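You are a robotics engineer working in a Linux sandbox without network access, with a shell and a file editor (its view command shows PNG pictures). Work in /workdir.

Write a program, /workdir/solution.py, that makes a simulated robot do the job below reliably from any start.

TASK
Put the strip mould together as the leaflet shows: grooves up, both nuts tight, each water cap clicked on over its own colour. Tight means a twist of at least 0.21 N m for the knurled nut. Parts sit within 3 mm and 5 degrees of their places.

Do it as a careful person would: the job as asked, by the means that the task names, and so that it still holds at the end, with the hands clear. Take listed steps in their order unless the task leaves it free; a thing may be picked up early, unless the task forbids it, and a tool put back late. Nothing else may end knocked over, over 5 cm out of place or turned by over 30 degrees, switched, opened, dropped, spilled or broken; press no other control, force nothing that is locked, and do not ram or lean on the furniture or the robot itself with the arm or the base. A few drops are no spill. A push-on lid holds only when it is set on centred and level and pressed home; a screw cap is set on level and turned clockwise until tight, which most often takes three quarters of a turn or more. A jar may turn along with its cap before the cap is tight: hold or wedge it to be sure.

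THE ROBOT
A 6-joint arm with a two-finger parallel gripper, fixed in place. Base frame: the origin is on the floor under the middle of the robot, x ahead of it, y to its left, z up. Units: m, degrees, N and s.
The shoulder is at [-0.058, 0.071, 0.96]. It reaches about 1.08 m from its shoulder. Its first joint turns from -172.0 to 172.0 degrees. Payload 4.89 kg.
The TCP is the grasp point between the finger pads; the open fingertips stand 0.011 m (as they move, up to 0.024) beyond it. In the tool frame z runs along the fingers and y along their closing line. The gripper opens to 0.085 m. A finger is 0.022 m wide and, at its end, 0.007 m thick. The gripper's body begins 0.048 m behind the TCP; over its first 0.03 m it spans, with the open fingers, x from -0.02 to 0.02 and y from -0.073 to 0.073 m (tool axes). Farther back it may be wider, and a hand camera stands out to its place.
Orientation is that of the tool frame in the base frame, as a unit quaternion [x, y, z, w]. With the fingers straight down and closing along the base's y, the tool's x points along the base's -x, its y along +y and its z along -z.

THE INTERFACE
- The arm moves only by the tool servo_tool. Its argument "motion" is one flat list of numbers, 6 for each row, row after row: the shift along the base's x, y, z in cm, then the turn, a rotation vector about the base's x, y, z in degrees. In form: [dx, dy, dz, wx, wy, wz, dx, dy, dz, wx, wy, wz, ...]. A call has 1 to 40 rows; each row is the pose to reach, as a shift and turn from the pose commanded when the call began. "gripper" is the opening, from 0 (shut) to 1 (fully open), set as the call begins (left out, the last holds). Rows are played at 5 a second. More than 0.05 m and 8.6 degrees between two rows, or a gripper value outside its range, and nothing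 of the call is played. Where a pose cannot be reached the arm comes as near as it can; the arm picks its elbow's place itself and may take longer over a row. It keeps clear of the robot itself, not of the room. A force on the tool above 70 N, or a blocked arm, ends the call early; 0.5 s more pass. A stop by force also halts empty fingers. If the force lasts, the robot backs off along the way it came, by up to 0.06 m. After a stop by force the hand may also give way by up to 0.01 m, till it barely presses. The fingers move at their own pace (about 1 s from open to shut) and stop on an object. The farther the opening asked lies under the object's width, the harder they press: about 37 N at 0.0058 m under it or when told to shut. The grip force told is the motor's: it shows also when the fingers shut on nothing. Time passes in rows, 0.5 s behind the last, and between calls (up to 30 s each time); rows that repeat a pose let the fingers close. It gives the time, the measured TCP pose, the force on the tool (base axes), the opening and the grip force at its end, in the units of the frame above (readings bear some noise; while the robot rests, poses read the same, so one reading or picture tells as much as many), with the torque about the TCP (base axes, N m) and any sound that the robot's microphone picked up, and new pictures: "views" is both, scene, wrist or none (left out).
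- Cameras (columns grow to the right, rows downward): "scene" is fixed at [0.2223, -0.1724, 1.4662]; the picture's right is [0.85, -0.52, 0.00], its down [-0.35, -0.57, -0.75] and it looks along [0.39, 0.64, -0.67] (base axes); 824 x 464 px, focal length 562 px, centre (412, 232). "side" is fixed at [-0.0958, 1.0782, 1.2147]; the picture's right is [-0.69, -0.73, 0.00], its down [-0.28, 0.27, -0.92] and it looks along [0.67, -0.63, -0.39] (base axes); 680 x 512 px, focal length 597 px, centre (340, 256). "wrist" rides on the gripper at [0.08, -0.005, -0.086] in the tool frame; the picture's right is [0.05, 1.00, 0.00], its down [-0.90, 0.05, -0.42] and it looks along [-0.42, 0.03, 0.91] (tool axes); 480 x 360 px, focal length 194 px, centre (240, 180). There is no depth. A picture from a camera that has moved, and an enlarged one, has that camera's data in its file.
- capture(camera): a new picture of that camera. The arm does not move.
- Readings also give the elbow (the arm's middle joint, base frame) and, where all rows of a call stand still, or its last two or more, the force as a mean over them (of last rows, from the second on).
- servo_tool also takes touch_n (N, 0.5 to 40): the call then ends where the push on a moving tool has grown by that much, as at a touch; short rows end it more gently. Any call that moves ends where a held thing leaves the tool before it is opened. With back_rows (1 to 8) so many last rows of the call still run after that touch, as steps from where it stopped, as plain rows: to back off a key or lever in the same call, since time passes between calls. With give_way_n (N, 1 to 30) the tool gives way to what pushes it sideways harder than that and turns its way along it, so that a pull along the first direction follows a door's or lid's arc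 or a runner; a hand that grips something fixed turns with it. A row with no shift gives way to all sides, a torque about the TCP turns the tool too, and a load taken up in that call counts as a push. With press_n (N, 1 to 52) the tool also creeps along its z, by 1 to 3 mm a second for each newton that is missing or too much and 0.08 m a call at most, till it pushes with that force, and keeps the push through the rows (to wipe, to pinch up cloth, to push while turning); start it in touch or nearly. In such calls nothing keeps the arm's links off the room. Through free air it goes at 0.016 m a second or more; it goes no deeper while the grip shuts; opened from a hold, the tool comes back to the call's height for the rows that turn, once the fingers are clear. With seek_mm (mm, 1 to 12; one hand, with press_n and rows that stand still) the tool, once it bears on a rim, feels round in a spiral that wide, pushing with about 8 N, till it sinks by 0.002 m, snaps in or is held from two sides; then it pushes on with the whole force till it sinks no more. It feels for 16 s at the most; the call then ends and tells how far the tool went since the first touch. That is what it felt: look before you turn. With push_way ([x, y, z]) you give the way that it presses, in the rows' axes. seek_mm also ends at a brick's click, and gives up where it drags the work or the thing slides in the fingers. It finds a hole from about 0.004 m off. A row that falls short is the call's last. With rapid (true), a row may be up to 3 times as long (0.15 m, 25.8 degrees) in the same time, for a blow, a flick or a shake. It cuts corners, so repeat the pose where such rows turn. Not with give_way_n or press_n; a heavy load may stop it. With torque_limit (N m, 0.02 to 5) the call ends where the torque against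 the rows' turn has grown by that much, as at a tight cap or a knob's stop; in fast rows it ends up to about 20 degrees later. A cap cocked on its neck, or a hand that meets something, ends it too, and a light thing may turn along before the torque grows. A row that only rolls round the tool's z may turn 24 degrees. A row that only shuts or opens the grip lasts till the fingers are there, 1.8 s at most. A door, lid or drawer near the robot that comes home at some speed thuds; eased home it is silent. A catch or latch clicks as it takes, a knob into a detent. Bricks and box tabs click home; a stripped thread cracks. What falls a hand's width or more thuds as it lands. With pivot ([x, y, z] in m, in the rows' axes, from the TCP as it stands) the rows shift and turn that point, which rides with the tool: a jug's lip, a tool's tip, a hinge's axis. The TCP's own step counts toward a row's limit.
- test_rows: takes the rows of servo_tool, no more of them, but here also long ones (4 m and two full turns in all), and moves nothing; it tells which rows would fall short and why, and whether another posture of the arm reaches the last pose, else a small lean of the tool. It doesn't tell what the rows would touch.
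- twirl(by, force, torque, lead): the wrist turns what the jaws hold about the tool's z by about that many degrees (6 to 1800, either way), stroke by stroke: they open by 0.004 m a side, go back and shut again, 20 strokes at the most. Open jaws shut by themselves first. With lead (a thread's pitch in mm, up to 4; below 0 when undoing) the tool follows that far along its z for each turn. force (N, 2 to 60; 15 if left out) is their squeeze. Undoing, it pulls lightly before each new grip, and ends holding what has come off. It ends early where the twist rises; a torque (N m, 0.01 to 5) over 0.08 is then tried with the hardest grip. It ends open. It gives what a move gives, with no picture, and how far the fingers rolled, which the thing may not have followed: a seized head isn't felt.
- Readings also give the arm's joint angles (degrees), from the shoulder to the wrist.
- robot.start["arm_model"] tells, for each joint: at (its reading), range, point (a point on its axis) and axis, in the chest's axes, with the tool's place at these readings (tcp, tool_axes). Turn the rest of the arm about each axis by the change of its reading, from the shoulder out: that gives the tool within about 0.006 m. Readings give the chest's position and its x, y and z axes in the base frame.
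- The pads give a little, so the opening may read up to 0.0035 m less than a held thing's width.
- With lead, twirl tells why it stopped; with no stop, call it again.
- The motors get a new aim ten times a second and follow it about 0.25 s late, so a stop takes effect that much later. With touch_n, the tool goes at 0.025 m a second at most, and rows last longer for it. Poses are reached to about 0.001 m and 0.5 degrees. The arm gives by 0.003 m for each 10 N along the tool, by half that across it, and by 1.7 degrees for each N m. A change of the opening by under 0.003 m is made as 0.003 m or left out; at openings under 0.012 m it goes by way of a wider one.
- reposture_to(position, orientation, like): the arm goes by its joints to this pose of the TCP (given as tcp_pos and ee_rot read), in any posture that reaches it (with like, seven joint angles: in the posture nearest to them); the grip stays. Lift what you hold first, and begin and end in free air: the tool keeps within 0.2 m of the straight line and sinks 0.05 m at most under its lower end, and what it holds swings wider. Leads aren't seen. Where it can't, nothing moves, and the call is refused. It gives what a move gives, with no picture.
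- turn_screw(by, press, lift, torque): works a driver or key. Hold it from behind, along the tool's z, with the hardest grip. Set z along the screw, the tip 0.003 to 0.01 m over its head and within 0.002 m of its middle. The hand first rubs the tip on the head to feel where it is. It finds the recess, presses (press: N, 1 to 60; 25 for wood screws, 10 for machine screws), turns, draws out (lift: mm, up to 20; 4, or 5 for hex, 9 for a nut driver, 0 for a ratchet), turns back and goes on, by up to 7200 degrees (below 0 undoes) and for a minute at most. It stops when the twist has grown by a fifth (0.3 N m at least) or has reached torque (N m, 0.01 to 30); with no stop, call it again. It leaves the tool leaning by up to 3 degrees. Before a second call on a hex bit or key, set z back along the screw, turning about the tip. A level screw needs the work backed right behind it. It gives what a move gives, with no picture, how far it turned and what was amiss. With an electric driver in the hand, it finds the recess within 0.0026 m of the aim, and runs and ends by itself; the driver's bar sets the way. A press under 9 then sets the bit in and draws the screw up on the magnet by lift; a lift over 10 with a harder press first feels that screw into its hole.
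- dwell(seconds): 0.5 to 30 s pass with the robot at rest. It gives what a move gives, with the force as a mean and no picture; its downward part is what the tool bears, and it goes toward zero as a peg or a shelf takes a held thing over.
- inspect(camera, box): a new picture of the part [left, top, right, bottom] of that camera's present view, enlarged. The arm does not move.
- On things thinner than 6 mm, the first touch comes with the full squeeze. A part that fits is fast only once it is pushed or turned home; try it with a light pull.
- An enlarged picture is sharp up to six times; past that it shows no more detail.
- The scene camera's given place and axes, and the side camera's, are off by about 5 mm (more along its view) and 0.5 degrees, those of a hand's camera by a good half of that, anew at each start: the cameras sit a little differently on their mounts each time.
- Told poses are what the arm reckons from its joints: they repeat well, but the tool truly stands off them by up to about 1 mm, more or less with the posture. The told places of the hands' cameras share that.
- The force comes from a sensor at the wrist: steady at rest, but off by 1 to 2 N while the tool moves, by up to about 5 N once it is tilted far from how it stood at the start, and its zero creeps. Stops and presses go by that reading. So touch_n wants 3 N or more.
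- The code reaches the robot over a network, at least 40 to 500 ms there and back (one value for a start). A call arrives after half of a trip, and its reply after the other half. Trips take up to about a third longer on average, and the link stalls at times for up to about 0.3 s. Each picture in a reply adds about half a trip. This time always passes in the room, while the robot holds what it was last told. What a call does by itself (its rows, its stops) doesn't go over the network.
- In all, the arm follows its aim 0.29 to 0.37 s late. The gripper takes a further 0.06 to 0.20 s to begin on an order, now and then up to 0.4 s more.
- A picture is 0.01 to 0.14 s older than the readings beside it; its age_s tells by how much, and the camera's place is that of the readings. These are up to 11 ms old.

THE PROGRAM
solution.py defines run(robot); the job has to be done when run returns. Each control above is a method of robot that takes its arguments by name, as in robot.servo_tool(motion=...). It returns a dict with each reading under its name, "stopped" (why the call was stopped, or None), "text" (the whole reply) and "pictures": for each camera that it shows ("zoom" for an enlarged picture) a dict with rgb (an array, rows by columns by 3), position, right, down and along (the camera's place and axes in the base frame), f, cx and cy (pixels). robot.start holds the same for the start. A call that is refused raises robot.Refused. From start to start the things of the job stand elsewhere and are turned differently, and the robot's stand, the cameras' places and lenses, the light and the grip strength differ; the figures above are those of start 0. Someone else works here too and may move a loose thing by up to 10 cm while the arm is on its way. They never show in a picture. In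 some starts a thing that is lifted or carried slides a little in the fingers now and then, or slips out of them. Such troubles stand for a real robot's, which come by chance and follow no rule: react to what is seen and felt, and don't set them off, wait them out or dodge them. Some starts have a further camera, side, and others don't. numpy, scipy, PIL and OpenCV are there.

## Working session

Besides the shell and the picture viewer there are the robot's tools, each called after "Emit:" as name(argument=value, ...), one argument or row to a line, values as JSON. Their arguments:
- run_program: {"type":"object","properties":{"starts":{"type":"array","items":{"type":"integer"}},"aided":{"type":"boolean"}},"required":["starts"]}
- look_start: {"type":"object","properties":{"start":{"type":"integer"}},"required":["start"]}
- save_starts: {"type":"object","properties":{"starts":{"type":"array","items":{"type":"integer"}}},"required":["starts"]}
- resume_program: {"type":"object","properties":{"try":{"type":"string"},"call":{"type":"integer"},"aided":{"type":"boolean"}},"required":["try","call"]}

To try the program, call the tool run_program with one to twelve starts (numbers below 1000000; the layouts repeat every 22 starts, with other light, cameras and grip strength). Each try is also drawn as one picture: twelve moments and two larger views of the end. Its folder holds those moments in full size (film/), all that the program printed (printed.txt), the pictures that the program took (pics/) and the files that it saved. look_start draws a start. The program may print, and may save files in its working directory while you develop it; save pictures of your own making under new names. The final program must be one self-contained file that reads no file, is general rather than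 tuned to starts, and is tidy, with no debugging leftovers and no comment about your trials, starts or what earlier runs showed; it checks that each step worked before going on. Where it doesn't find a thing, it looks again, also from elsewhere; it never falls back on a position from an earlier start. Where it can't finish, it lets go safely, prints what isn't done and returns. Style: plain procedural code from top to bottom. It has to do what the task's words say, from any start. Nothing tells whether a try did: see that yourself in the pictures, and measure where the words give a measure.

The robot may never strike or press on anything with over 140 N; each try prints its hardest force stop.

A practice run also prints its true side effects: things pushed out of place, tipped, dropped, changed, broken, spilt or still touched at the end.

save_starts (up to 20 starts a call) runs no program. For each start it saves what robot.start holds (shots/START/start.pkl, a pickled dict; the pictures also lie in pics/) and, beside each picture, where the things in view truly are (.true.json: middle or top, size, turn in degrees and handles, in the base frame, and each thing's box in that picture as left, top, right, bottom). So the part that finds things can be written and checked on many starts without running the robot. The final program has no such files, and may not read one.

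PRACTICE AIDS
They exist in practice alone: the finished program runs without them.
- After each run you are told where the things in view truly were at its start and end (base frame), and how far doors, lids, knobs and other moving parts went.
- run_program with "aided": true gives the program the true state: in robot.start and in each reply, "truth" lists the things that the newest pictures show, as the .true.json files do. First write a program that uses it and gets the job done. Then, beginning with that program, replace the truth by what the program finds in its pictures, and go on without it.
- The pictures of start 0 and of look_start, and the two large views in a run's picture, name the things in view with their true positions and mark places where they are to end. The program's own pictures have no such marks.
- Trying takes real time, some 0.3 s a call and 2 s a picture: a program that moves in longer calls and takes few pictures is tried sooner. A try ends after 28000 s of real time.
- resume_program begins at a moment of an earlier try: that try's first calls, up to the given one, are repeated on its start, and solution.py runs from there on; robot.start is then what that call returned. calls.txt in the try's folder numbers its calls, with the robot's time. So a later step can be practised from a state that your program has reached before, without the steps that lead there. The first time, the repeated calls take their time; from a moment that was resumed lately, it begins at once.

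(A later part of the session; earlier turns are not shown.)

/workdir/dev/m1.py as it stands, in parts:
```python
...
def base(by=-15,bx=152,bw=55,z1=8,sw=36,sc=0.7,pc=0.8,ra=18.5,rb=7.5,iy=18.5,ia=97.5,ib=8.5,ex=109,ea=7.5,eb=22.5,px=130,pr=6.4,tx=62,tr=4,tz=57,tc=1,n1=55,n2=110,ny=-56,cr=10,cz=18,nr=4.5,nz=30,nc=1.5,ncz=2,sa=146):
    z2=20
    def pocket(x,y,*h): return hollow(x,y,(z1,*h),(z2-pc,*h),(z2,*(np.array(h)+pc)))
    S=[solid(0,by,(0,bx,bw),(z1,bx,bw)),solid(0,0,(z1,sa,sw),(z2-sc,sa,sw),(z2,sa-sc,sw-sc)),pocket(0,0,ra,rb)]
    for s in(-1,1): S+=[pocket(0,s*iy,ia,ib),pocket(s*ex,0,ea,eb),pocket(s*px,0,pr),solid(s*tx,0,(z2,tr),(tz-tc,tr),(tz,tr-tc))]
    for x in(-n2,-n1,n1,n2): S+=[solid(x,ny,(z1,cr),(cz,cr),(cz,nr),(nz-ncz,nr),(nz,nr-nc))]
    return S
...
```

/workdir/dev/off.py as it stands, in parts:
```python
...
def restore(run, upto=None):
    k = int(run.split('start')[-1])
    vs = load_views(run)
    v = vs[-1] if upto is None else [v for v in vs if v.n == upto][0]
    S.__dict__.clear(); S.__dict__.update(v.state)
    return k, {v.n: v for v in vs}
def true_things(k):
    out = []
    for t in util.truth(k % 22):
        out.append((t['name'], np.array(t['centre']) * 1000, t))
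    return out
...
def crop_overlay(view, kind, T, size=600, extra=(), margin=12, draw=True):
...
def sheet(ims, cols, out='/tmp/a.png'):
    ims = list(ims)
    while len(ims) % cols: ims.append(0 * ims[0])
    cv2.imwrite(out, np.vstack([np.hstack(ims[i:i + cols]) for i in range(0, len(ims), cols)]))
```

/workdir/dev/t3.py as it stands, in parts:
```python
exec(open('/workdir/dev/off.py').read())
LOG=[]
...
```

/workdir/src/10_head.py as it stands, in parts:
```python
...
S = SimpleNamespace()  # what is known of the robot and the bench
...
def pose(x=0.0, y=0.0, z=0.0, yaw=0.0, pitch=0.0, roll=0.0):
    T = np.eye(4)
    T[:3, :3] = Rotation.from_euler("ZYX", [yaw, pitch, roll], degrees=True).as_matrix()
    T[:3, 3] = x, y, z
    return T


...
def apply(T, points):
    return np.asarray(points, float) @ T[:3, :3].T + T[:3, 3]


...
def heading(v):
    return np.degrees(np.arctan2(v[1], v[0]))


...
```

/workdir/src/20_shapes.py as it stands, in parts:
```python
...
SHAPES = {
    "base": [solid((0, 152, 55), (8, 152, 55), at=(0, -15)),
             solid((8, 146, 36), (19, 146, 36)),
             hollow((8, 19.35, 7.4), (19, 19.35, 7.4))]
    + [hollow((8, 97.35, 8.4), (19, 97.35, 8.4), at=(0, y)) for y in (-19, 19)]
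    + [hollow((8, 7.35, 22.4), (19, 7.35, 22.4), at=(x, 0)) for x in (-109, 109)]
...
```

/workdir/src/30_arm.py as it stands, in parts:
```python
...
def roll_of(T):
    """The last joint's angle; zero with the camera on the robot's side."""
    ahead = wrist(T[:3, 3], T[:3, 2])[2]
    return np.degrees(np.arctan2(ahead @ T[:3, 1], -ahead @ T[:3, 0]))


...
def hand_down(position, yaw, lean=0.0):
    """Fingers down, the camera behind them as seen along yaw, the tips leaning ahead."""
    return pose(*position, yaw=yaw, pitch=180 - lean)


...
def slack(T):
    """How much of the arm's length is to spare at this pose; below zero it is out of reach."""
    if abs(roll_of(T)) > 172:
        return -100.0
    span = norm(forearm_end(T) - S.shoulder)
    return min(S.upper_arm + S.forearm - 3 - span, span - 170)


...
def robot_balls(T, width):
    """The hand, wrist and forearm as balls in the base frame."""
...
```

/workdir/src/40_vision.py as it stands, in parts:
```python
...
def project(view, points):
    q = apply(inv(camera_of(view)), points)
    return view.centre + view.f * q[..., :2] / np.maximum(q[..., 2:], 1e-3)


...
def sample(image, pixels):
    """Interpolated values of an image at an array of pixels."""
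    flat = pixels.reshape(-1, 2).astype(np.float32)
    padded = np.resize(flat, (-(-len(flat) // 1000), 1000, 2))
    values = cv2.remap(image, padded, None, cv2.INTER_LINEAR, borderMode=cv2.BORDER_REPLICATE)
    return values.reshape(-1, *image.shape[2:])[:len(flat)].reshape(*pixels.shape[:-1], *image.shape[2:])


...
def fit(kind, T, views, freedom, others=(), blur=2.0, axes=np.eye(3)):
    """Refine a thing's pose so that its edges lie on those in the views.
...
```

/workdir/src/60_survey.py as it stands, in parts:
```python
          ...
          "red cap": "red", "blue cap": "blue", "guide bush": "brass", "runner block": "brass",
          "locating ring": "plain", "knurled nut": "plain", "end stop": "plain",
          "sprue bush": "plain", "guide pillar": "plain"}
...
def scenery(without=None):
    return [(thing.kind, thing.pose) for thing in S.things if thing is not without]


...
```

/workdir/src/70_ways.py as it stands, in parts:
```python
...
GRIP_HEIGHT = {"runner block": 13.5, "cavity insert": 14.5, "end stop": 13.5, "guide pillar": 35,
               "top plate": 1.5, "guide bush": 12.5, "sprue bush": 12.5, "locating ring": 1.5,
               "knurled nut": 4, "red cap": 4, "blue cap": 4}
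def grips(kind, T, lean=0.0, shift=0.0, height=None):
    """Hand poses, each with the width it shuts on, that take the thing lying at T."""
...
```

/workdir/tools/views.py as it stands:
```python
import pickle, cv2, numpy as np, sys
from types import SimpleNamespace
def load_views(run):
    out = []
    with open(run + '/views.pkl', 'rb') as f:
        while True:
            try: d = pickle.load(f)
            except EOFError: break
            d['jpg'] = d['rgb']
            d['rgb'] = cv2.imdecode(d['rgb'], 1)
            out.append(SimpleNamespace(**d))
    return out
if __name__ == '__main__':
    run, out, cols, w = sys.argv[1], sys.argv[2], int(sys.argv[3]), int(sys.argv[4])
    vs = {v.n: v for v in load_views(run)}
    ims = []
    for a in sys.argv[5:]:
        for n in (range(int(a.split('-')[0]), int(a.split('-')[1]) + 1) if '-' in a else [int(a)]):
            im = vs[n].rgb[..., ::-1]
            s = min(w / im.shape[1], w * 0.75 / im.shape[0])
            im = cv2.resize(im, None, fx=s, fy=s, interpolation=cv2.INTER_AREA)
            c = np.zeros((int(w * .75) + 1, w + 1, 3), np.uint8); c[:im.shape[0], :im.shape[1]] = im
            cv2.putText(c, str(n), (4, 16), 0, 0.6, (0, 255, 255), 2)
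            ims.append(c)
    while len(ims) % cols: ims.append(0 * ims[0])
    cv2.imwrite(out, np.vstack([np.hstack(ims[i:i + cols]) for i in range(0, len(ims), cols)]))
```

View /workdir/runs/010_start10/film.png

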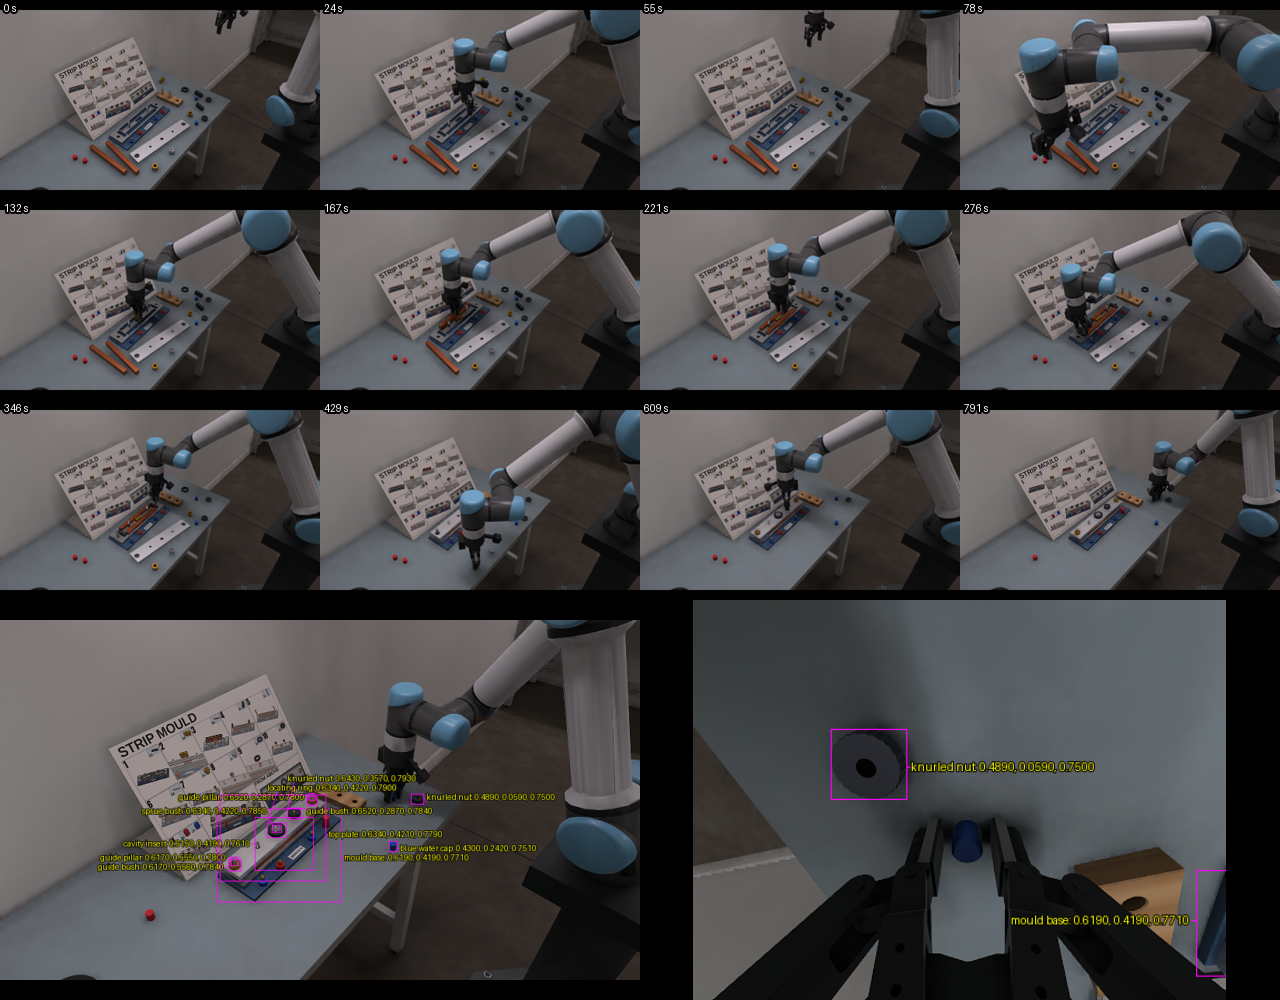

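```bash
cd /workdir && sed -n '/===== red cap/,$p' runs/010_start10/dev.log | grep "mv\|view" | cut -c1-330; echo; sed -n '/===== cavity insert 0 19/,/===== cavity insert 0 -19/p' runs/010_start10/dev.log | grep "mv\|view" | cut -c1-300; grep -n "twirl" runs/010_start10/calls.txt | cut -c1-200;  sed -n '/===== knurled/,/===== red/p' runs/010_start10/dev.log | grep "view" 
```

```text
      mv t=749 n=17 {'gripper': 0.336} p [-299.5   24.9   77.8] err [ 0.06  0.31 -0.51 -0.11 -0.02  0.06] F [0.2 0.1 0.6] T [0.01 0.04 0.01] w 28.1 g 0
      view 84 (360, 480) f 1169 real 813
      mv t=750 n=1 {} p [-299.1   24.6   55.9] err [ 0.4  -0.32 -0.41 -0.11 -0.02  0.06] F [-0.2  0.2  0.7] T [-0.03 -0.02  0.  ] w 28.1 g 0
      mv t=752 n=6 {'touch_n': 6} p [-299.3   24.7   28.4] err [ 0.12 -0.18  0.09 -0.   -0.    0.06] F [0.5 0.3 0.7] T [-0.05  0.08  0.01] w 28.1 g 0
      mv t=754 n=1 {'gripper': 0.0} p [-299.3   24.7   28.4] err [ 0.12 -0.18  0.09 -0.   -0.    0.06] F [0.4 0.3 0.9] T [-0.05  0.06  0.01] w 16.5 g 39
      view 85 (360, 480) f 1169 real 816
      mv t=757 n=7 {} p [-299.2   24.5   48.3] err [ 0.29 -0.4  -0.01 -0.   -0.    0.06] F [-0.4 -0.1  0.5] T [ 0.01 -0.06 -0.03] w 16.5 g 39
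      mv t=762 n=19 {} p [114.7 -58.   64.8] err [ 0.42  0.12  0.29 -0.01 -0.11  0.35] F [-1.1  0.   0.5] T [ 0.01 -0.16  0.01] w 16.5 g 39
      mv t=763 n=2 {} p [114.5 -58.   64.8] err [ 0.22  0.14  0.29 -0.01 -0.11  0.47] F [-1.   0.1  0.7] T [-0.01 -0.16  0.01] w 16.5 g 38
      view 86 (360, 480) f 974 real 823
      view 87 (720, 960) f 390 real 825
      mv t=766 n=1 {} p [114.6 -57.7  62.7] err [ 0.26  0.67  0.19 -0.01 -0.11  0.47] F [-0.8  0.2  0.8] T [-0.02 -0.12  0.  ] w 16.5 g 39
      mv t=769 n=9 {'touch_n': 10} p [114.3 -58.2  47.9] err [-0.1   0.21  2.84 -0.01 -0.11  0.47] F [ 0.5 -2.2  8.7] T [-0.02  0.02  0.01] w 16.5 g 39
      mv t=771 n=3 {} p [114.3 -58.2  47.9] err [-0.1   0.21  2.84 -0.01 -0.11  0.47] F [ 0.6 -2.2  8.6] T [-0.01  0.04  0.01] w 16.5 g 39
      mv t=773 n=5 {'press_n': 15} p [114.3 -58.2  47.8] err [-0.1   0.21  2.74 -0.01 -0.11  0.47] F [ 0.9 -3.7 13.7] T [-0.04  0.03  0.02] w 16.5 g 39
      mv t=775 n=5 {'press_n': 25} p [114.3 -58.6  47. ] err [ 0.05 -0.41 -0.8   0.11 -0.01  0.  ] F [ 1.2 -7.  22.7] T [-0.09 -0.06  0.01] w 16.5 g 39 heard: snap
      mv t=776 n=5 {'press_n': 35} p [114.4 -57.8  43.9] err [ 0.1   0.79 -3.1   0.11 -0.01  0.  ] F [ 1.4 -8.  29.6] T [-0.13 -0.07  0.01] w 16.5 g 39
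      mv t=778 n=5 {'press_n': 45} p [114.5 -57.6  42.7] err [ 0.03  0.2  -1.2   0.12  0.11  0.  ] F [ 2.1 -9.2 42. ] T [-0.26 -0.11  0.01] w 16.5 g 39
      mv t=781 n=1 {'gripper': 0.288} p [114.5 -57.6  42.9] err [0.  0.  0.2 0.  0.  0. ] F [-0.2  0.1  1. ] T [-0.04 -0.03  0.01] w 24.4 g 0
      mv t=782 n=5 {} p [114.4 -58.7  67.6] err [ -0.04  -1.1  -20.1    0.     0.     0.  ] F [-0.5 -0.   0. ] T [ 0.01 -0.07 -0.01] w 24.4 g 0
      view 88 (360, 480) f 1169 real 862
      mv t=788 n=12 {'gripper': 0.336} p [ 309.3 -136.4   58.5] err [  0.11  -0.69 -19.81  -0.4    0.31   0.05] F [0.3 0.4 0.2] T [-0.06  0.06  0.01] w 28.4 g 0
      view 89 (360, 480) f 1169 real 866
      mv t=789 n=1 {} p [ 309.2 -136.4   36.5] err [ -0.2   -0.91 -19.81  -0.4    0.31   0.05] F [0.1 0.5 0.6] T [-0.07  0.01  0.02] w 28.4 g 0
      mv t=791 n=6 {'touch_n': 6} p [ 309.3 -136.8   23.8] err [-0.15 -1.32 -4.51 -0.4   0.31  0.05] F [-0.5 -0.7  1.5] T [ 0.05 -0.05  0.  ] w 28.4 g 0 stopped in row 5: the force on the tool changed by as much as was asked; the commanded pose now lies on the row's line, as far along as the tool got

      mv t=149 n=18 {'gripper': 0.336} p [-241.2  -43.3   89. ] err [-0.21 -0.45 -0.19  0.34 -0.03  0.25] F [0.4 0.2 0.5] T [-0.05  0.06  0.01] w 28.7 g 0
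      view 21 (1440, 480) f 974 real 98
      mv t=152 n=1 {} p [-240.9  -41.9   66.7] err [-0.22 -0.32 -0.49  0.33 -0.14  0.23] F [0.8 0.1 0.9] T [-0.02  0.1   0.01] w 28.7 g 0
      mv t=154 n=6 {'touch_n': 6} p [-241.   -41.7   38.8] err [-0.29 -0.11 -0.39  0.46 -0.03  0.23] F [ 1.1 -0.1 -0.2] T [0.01 0.15 0.01] w 28.7 g 0
      mv t=156 n=1 {'gripper': 0.0} p [-240.7  -41.7   39. ] err [ 0.   -0.15 -0.19  0.45 -0.15  0.11] F [ 1.9 -0.5  0.3] T [ 0.05  0.06 -0.04] w 16.8 g 39
      view 22 (1440, 480) f 779 real 102
      mv t=160 n=7 {} p [-241.1  -42.1   58.7] err [-0.35 -0.5  -0.49  0.46 -0.03  0.23] F [ 0.6 -0.7 -6.2] T [ 0.1   0.08 -0.02] w 16.8 g 38
      mv t=167 n=20 {} p [-1.2 19.7 64.7] err [-0.35 -0.06 -0.04 -0.18  0.12 -0.03] F [-0.3 -0.5 -6.1] T [ 0.05 -0.04  0.  ] w 16.8 g 39
      mv t=169 n=2 {} p [-1.3 19.7 64.8] err [-0.45 -0.05  0.06 -0.18  0.12 -0.03] F [-0.3 -0.4 -6. ] T [ 0.06 -0.03  0.  ] w 16.8 g 39
      view 23 (1440, 480) f 779 real 114
      view 24 (720, 960) f 779 real 115
      mv t=174 n=1 {} p [-1.3 19.8 62.6] err [-0.41  0.18 -0.14 -0.18  0.12 -0.03] F [ 0.1 -0.4 -5.3] T [ 0.04  0.02 -0.01] w 16.8 g 39
      mv t=176 n=9 {'touch_n': 10} p [-1.  20.  55.5] err [-0.07  0.44 10.21 -0.18  0.12 -0.03] F [ 0.7  0.6 -4.1] T [-0.09  0.09 -0.02] w 16.5 g 39 stopped in row 8: the force on the tool changed by as much as was asked; the commanded pose now lies on the row's line, as far along as the tool got
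      mv t=178 n=3 {} p [-1.  20.  55.5] err [0. 0. 0. 0. 0. 0.] F [ 0.9  0.2 -4.7] T [-0.09  0.07  0.03] w 16.5 g 38
      mv t=179 n=1 {'gripper': 0.288} p [-1.  20.  55.5] err [0. 0. 0. 0. 0. 0.] F [ 0.8 -0.3 -0.1] T [ 0.04  0.12 -0.01] w 24.4 g 0
      mv t=181 n=5 {} p [-0.8 19.6 99.9] err [ 0.15 -0.42 -0.6   0.    0.    0.  ] F [ 0.1 -0.1 -0.3] T [ 0.01  0.02 -0.01] w 24.4 g 0
      view 25 (1440, 480) f 974 real 123
399:399 609.4 s twirl
401:401 675.9 s twirl
403:403 738.6 s twirl
      view 76 (360, 480) f 1169 real 411
      view 77 (360, 480) f 974 real 414
      view 78 (360, 480) f 974 real 421
      view 79 (720, 960) f 779 real 424
      view 80 (360, 480) f 390 real 577
      view 81 (360, 480) f 390 real 699
      view 82 (360, 480) f 390 real 807
      view 83 (360, 480) f 974 real 809
```

```bash
cd /workdir && grep pillars runs/010_start10/dev.log; cat > /tmp/t.py <<'EOF'
exec(open('/workdir/dev/off.py').read())
d,sh=pickle.load(open('runs/010_start10/stock.pkl','rb')); S.__dict__.update(d); SHAPES.update(sh)
print(S.mount[:3,3])
far=cKDTree([[0,0,-1e3]])
for k in range(22):
    tt=true_things(k)
    b=[t for t in tt if 'base' in t[0]][0]
    S.scale=b[2]['size'][0]/0.304; S.table=b[2]['foot_top_z'][0]*1000
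    S.base=pose(*b[1][:2],S.table,b[2]['yaw'])@pose(0,15)
    sl=[round(min(slack(S.base@hand_down([x,0,z],90)) for x in (-130,130))) for z in (60,120,160)]
    out=[]
    for name,c,t in tt:
        kind=name.replace(' water','')
        if kind not in GRIP_HEIGHT: continue
        T=pose(*c[:2],S.table,t['yaw']+(90 if kind=='end stop' else 0))
        for lean in range(0,66,5):
            g=[(H,w) for H,w in grips(kind,T,lean,0,1.5)+grips(kind,T,-lean,0,1.5) if slack(H)>3]
            if g: break
        if lean>0: out.append((kind,lean if g else None,round(max([min(robot_balls(H,w)[76:,2]-robot_balls(H,w)[76:,3])*0+(robot_balls(H,w)[104:,2]-robot_balls(H,w)[104:,3]).min()-S.table for H,w in g],default=0)),tuple(int(v) for v in apply(inv(S.base),c)[:2])))
    print(k,sl,out)
EOF
python3 /tmp/t.py
```

```text
   pillars [np.float64(0.64), np.float64(0.64), np.float64(0.16)]
[ 76.2   0.4 -84.6]
0 [4, -4, -12] [('cavity insert', 20, 82, (-248, -44)), ('end stop', 5, 86, (-289, -150)), ('knurled nut', 35, 69, (-283, 37))]
1 [87, 78, 68] [('locating ring', 35, 69, (-312, 128))]
2 [90, 81, 72] [('cavity insert', None, 0, (-394, 56))]
3 [148, 138, 128] [('end stop', 25, 77, (-428, 30))]
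4 [18, 9, 1] [('cavity insert', 10, 86, (-317, -131))]
5 [-10, -19, -27] [('cavity insert', None, 0, (-318, -57)), ('end stop', 10, 86, (-209, -79)), ('end stop', 35, 70, (-239, 0)), ('runner block', 5, 86, (-215, -150))]
6 [122, 111, 102] [('end stop', 10, 86, (-313, 48)), ('guide bush', 20, 82, (-329, 102)), ('knurled nut', 35, 69, (-379, 123))]
7 [57, 48, 40] [('cavity insert', 25, 79, (-275, 25)), ('end stop', 25, 79, (-354, -19))]
8 [92, 82, 73] [('cavity insert', None, 0, (-394, -124)), ('end stop', 35, 68, (-290, 151))]
9 [144, 134, 124] [('cavity insert', 15, 84, (-352, 36))]
10 [137, 127, 117] []
11 [99, 90, 81] [('runner block', 25, 78, (-312, 97))]
12 [80, 72, 63] [('blue cap', 5, 86, (-370, -79)), ('cavity insert', 20, 82, (-275, 66)), ('end stop', 10, 86, (-421, -100)), ('end stop', 20, 80, (-428, -47))]
13 [229, 245, 260] []
14 [-9, -17, -25] [('cavity insert', 35, 70, (-327, -101)), ('end stop', None, 0, (-252, 45)), ('knurled nut', 5, 85, (269, 244)), ('runner block', 30, 74, (-268, -48))]
15 [103, 93, 84] [('end stop', 40, 22, (-298, 165))]
16 [176, 166, 156] []
17 [78, 68, 60] [('cavity insert', 20, 82, (-319, 35)), ('runner block', 25, 79, (-420, -69))]
18 [91, 82, 73] [('end stop', 5, 86, (-307, -1)), ('runner block', 35, 70, (-418, -23))]
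19 [7, -1, -10] [('cavity insert', 15, 84, (-323, -180)), ('cavity insert', 5, 86, (-200, -72)), ('end stop', 35, 68, (-338, -82))]
20 [142, 131, 121] [('cavity insert', 5, 86, (-305, 38))]
21 [97, 88, 79] [('cavity insert', 20, 82, (-285, 104)), ('end stop', 20, 80, (-372, 53)), ('sprue bush', 5, 86, (347, 165))]
```

```bash
cd /workdir && cat > /tmp/t.py <<'EOF'
exec(open('/workdir/dev/off.py').read())
d,sh=pickle.load(open('runs/010_start10/stock.pkl','rb')); S.__dict__.update(d); SHAPES.update(sh)
for k in (2,5,8,14,15):
    tt=true_things(k)
    b=[t for t in tt if 'base' in t[0]][0]
    S.scale=b[2]['size'][0]/0.304; S.table=b[2]['foot_top_z'][0]*1000
    for name,c,t in tt:
        kind=name.replace(' water','')
        r=norm(c[:2]-S.shoulder[:2])
        if kind not in GRIP_HEIGHT or r<960: continue
        T=pose(*c[:2],S.table,t['yaw']+(90 if kind=='end stop' else 0))
        print(k,kind,round(r),'axis off radial',round((heading(T[:,0])-heading(c-S.shoulder)+90)%180-90))
        for lean in (20,30,40,50):
          row=[]
          for sh,dy in ((0,0),(-30,0),(-60,0),(-85,0),(0,15),(0,-15)) if 'insert' in kind else ((0,0),(0,15),(0,-15)):
            g=grips(kind,T@pose(yaw=dy),lean,sh,1.5)+grips(kind,T@pose(yaw=dy),-lean,-sh,1.5)
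            H=max(g,key=lambda e:slack(e[0]))[0]; row.append((round(slack(H)),round(roll_of(H))))
          print('    ',lean,row)
EOF
python3 /tmp/t.py
```

```text
2 cavity insert 1062 axis off radial -43
     20 [(-78, 37), (-57, 38), (-37, 39), (-20, 40), (-65, 21), (-96, 53)]
     30 [(-54, -144), (-34, -143), (-14, -142), (2, -141), (-35, 20), (-79, 53)]
     40 [(-38, 34), (-18, 35), (1, 37), (17, -142), (-14, 19), (-68, -129)]
     50 [(-31, 31), (-11, -148), (8, -147), (23, -146), (-3, -163), (-64, 48)]
5 cavity insert 1054 axis off radial -47
     20 [(-74, 41), (-55, 42), (-37, 43), (-22, 44), (-60, 25), (-93, -123)]
     30 [(-52, 40), (-33, 42), (-15, -137), (-1, 44), (-31, -156), (-79, -123)]
     40 [(-36, 38), (-18, 40), (-1, 41), (13, 42), (-11, 23), (-69, 56)]
     50 [(-30, 35), (-12, 36), (5, 38), (18, 39), (0, 20), (-65, -127)]
5 end stop 1017 axis off radial -40
     20 [(-30, 33), (-17, 18), (-25, -45)]
     30 [(-4, 33), (14, 17), (4, -45)]
     40 [(14, -149), (36, 16), (26, 137)]
     50 [(22, -152), (48, 14), (39, -40)]
8 cavity insert 962 axis off radial -82
     20 [(-30, 78), (-29, 80), (-29, 82), (-30, 84), (-7, 62), (-33, -97)]
     30 [(-29, 80), (-29, 82), (-30, 84), (-32, 86), (4, 63), (-33, -101)]
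     40 [(-29, -98), (-30, 84), (-32, 87), (-35, 89), (11, 62), (-35, -105)]
     50 [(-31, -97), (-33, -94), (-37, -91), (-40, 91), (13, 61), (-40, -111)]
8 end stop 1048 axis off radial -77
     20 [(-42, -22), (-50, -37), (-40, -6)]
     30 [(-8, 159), (-19, -37), (-6, -6)]
     40 [(18, -19), (5, -35), (20, -5)]
     50 [(33, -17), (19, -31), (36, -5)]
14 cavity insert 1021 axis off radial -37
     20 [(-31, 31), (-8, 31), (15, 33), (33, 33), (-19, 15), (-47, -134)]
     30 [(-4, 30), (18, 31), (40, 32), (58, 33), (12, 14), (-27, 46)]
     40 [(14, -152), (36, 29), (58, -150), (76, 31), (35, 13), (-14, -136)]
     50 [(23, 25), (45, 26), (66, -153), (83, 28), (48, 12), (-9, 41)]
14 end stop 1049 axis off radial -47
     20 [(-64, -53), (-54, 25), (-51, -37)]
     30 [(-38, -53), (-26, 25), (-19, 144)]
     40 [(-18, -51), (-5, 23), (4, -34)]
     50 [(-6, 132), (5, -160), (18, 149)]
14 runner block 1002 axis off radial -49
     20 [(-15, -52), (-9, 27), (-2, -36)]
     30 [(12, -52), (19, -154), (30, 145)]
     40 [(33, -50), (39, 25), (54, -33)]
     50 [(45, 133), (48, 22), (68, 150)]
15 end stop 1048 axis off radial 74
     20 [(-44, 9), (-41, -7), (-54, 24)]
     30 [(-12, -172), (-6, -7), (-25, 23)]
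     40 [(12, 8), (19, -6), (-5, 22)]
     50 [(26, 7), (35, -5), (5, 19)]
```

```bash
cd /workdir && cat > /tmp/t.py <<'EOF'
exec(open('/workdir/dev/off.py').read())
d,sh=pickle.load(open('runs/010_start10/stock.pkl','rb')); SHAPES.update(sh)
k,vs=restore('runs/010_start10')
ims=[];done=set()
for n,v in vs.items():
    h=v.state.get('held')
    if h and h.kind not in done:
        done.add(h.kind); S.__dict__.update(v.state)
        T,sc=fit(h.kind,S.hand@S.grip,[v],[2,2,2,0,0,0],scenery(S.held),1,S.hand[:3,:3])
        ims.append(crop_overlay(v,h.kind,T,480,margin=30))
sheet(ims,4)
EOF
python3 /tmp/t.py
```

```text
(no output)
```

View /tmp/a.png

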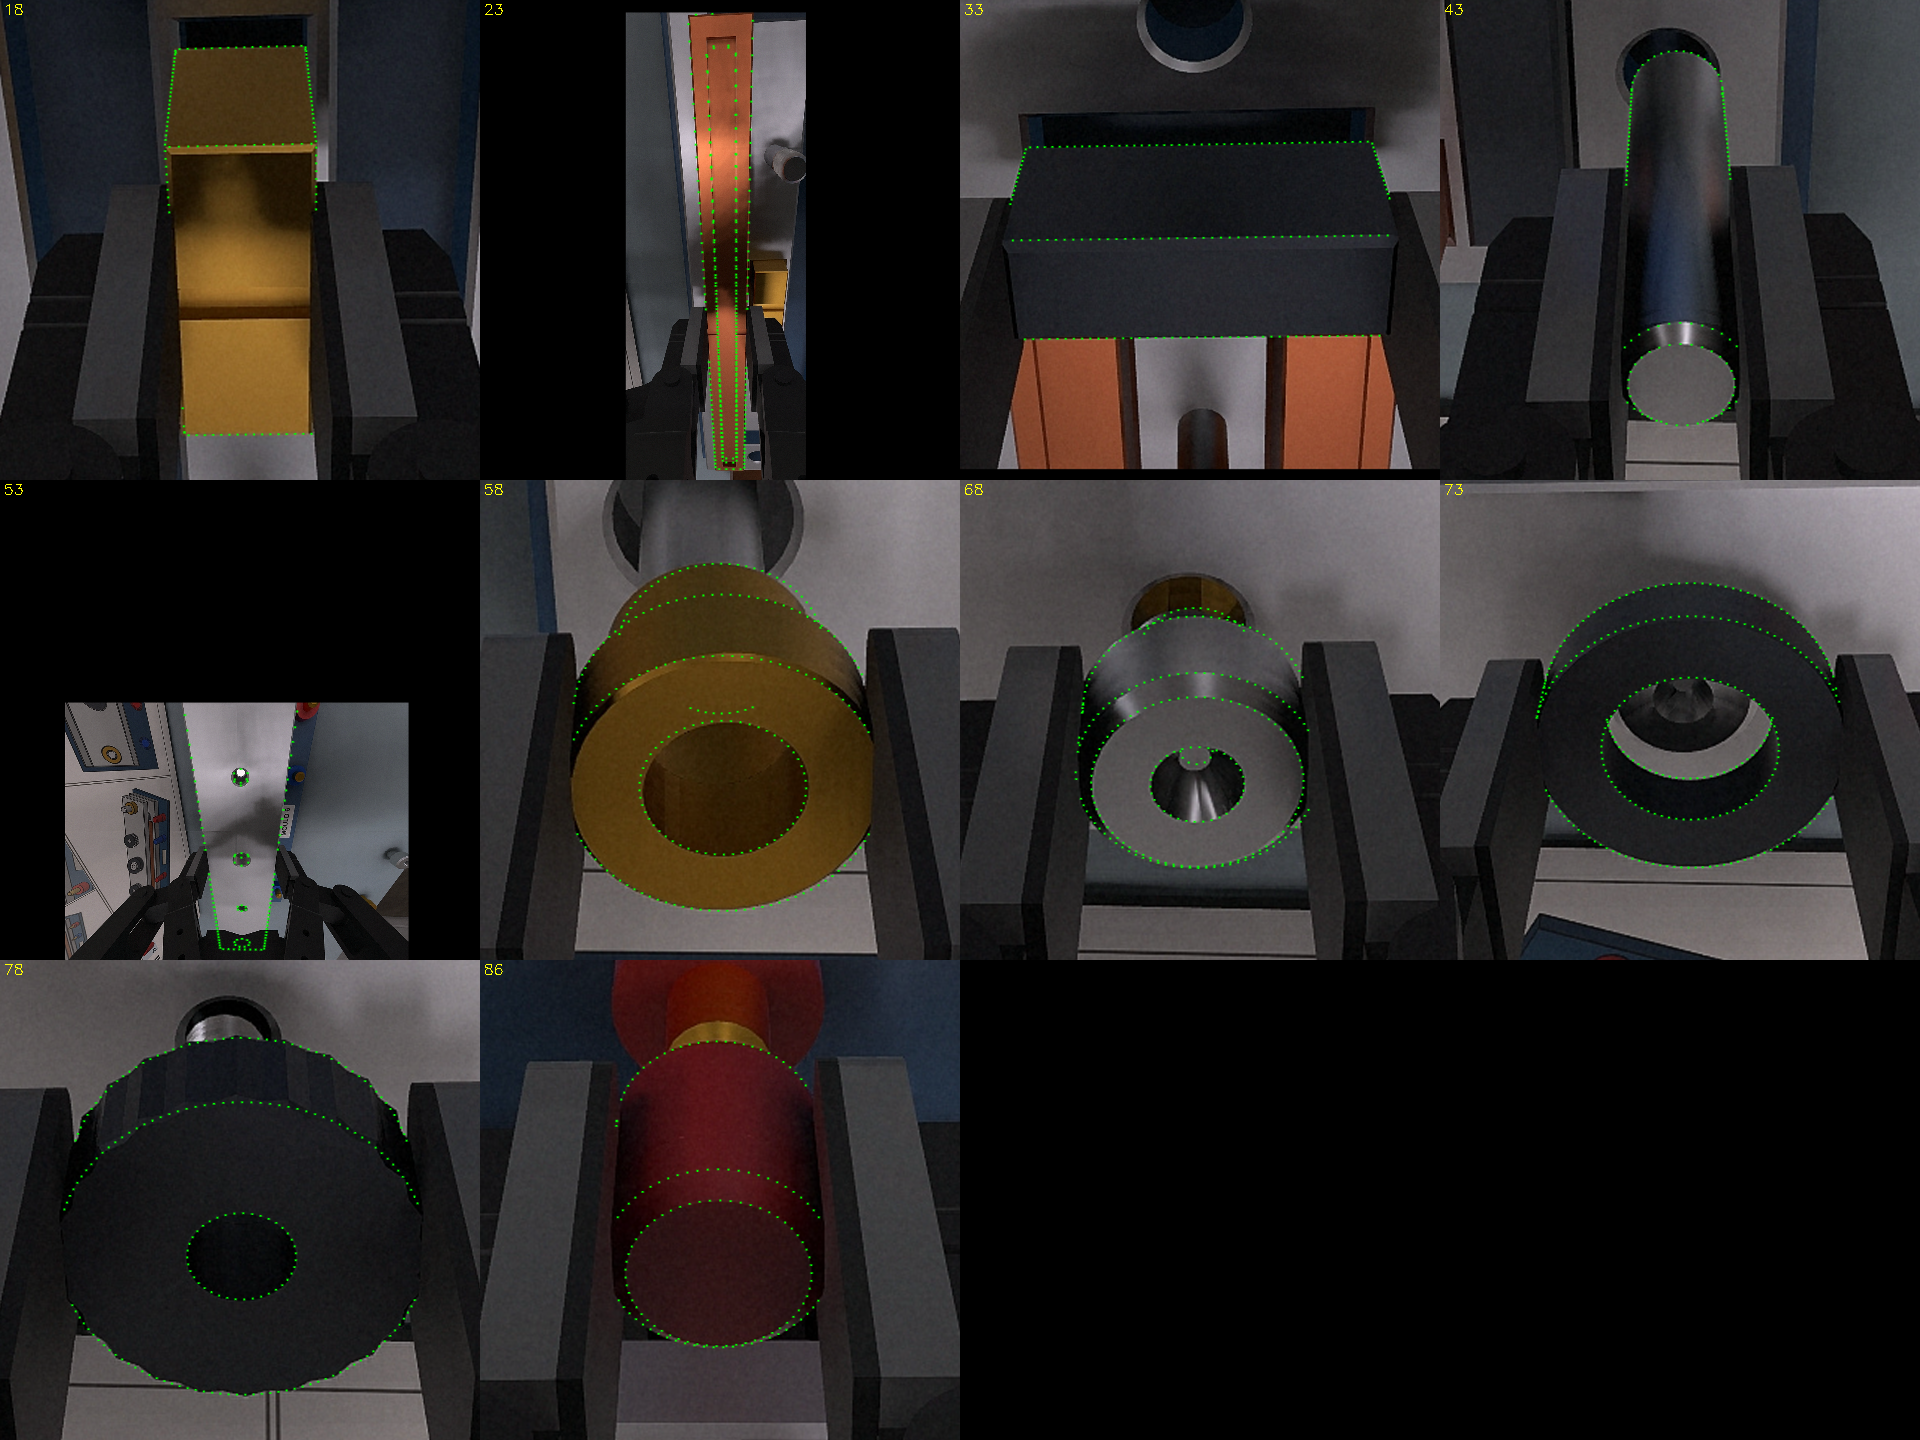

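```bash
cd /workdir && cat > /tmp/t.py <<'EOF'
exec(open('/workdir/dev/off.py').read())
d,sh=pickle.load(open('runs/010_start10/stock.pkl','rb')); SHAPES.update(sh)
k,vs=restore('runs/010_start10')
ims=[]
for n,m in ((21,22),(22,22),(25,26),(26,27),(27,27),(30,31)):
    st=vs[m].state
    cand=[t for t in st['things'] if t.kind=='cavity insert']
    T=min(cand,key=lambda t:norm(t.pose[:2,3]-vs[n].hand[:2,3])).pose
    if (inv(T)@vs[n].told)[0,3]<0: T=T@pose(yaw=180)
    xs=np.arange(-105,105,0.11); ys=np.arange(11,-11,-0.11)
    g=apply(T,np.dstack(np.meshgrid(xs,ys)+(np.full((len(ys),len(xs)),22.),))*S.scale)
    im=sample(vs[n].rgb,project(vs[n],g))[...,::-1].copy()
    for x in (-97,-90.7,0,90.7,97): im[:25,int((x+105)/0.11)]=(0,255,0)
    ims.append(im)
sheet(ims,1)
EOF
python3 /tmp/t.py
```

```text
(no output)
```

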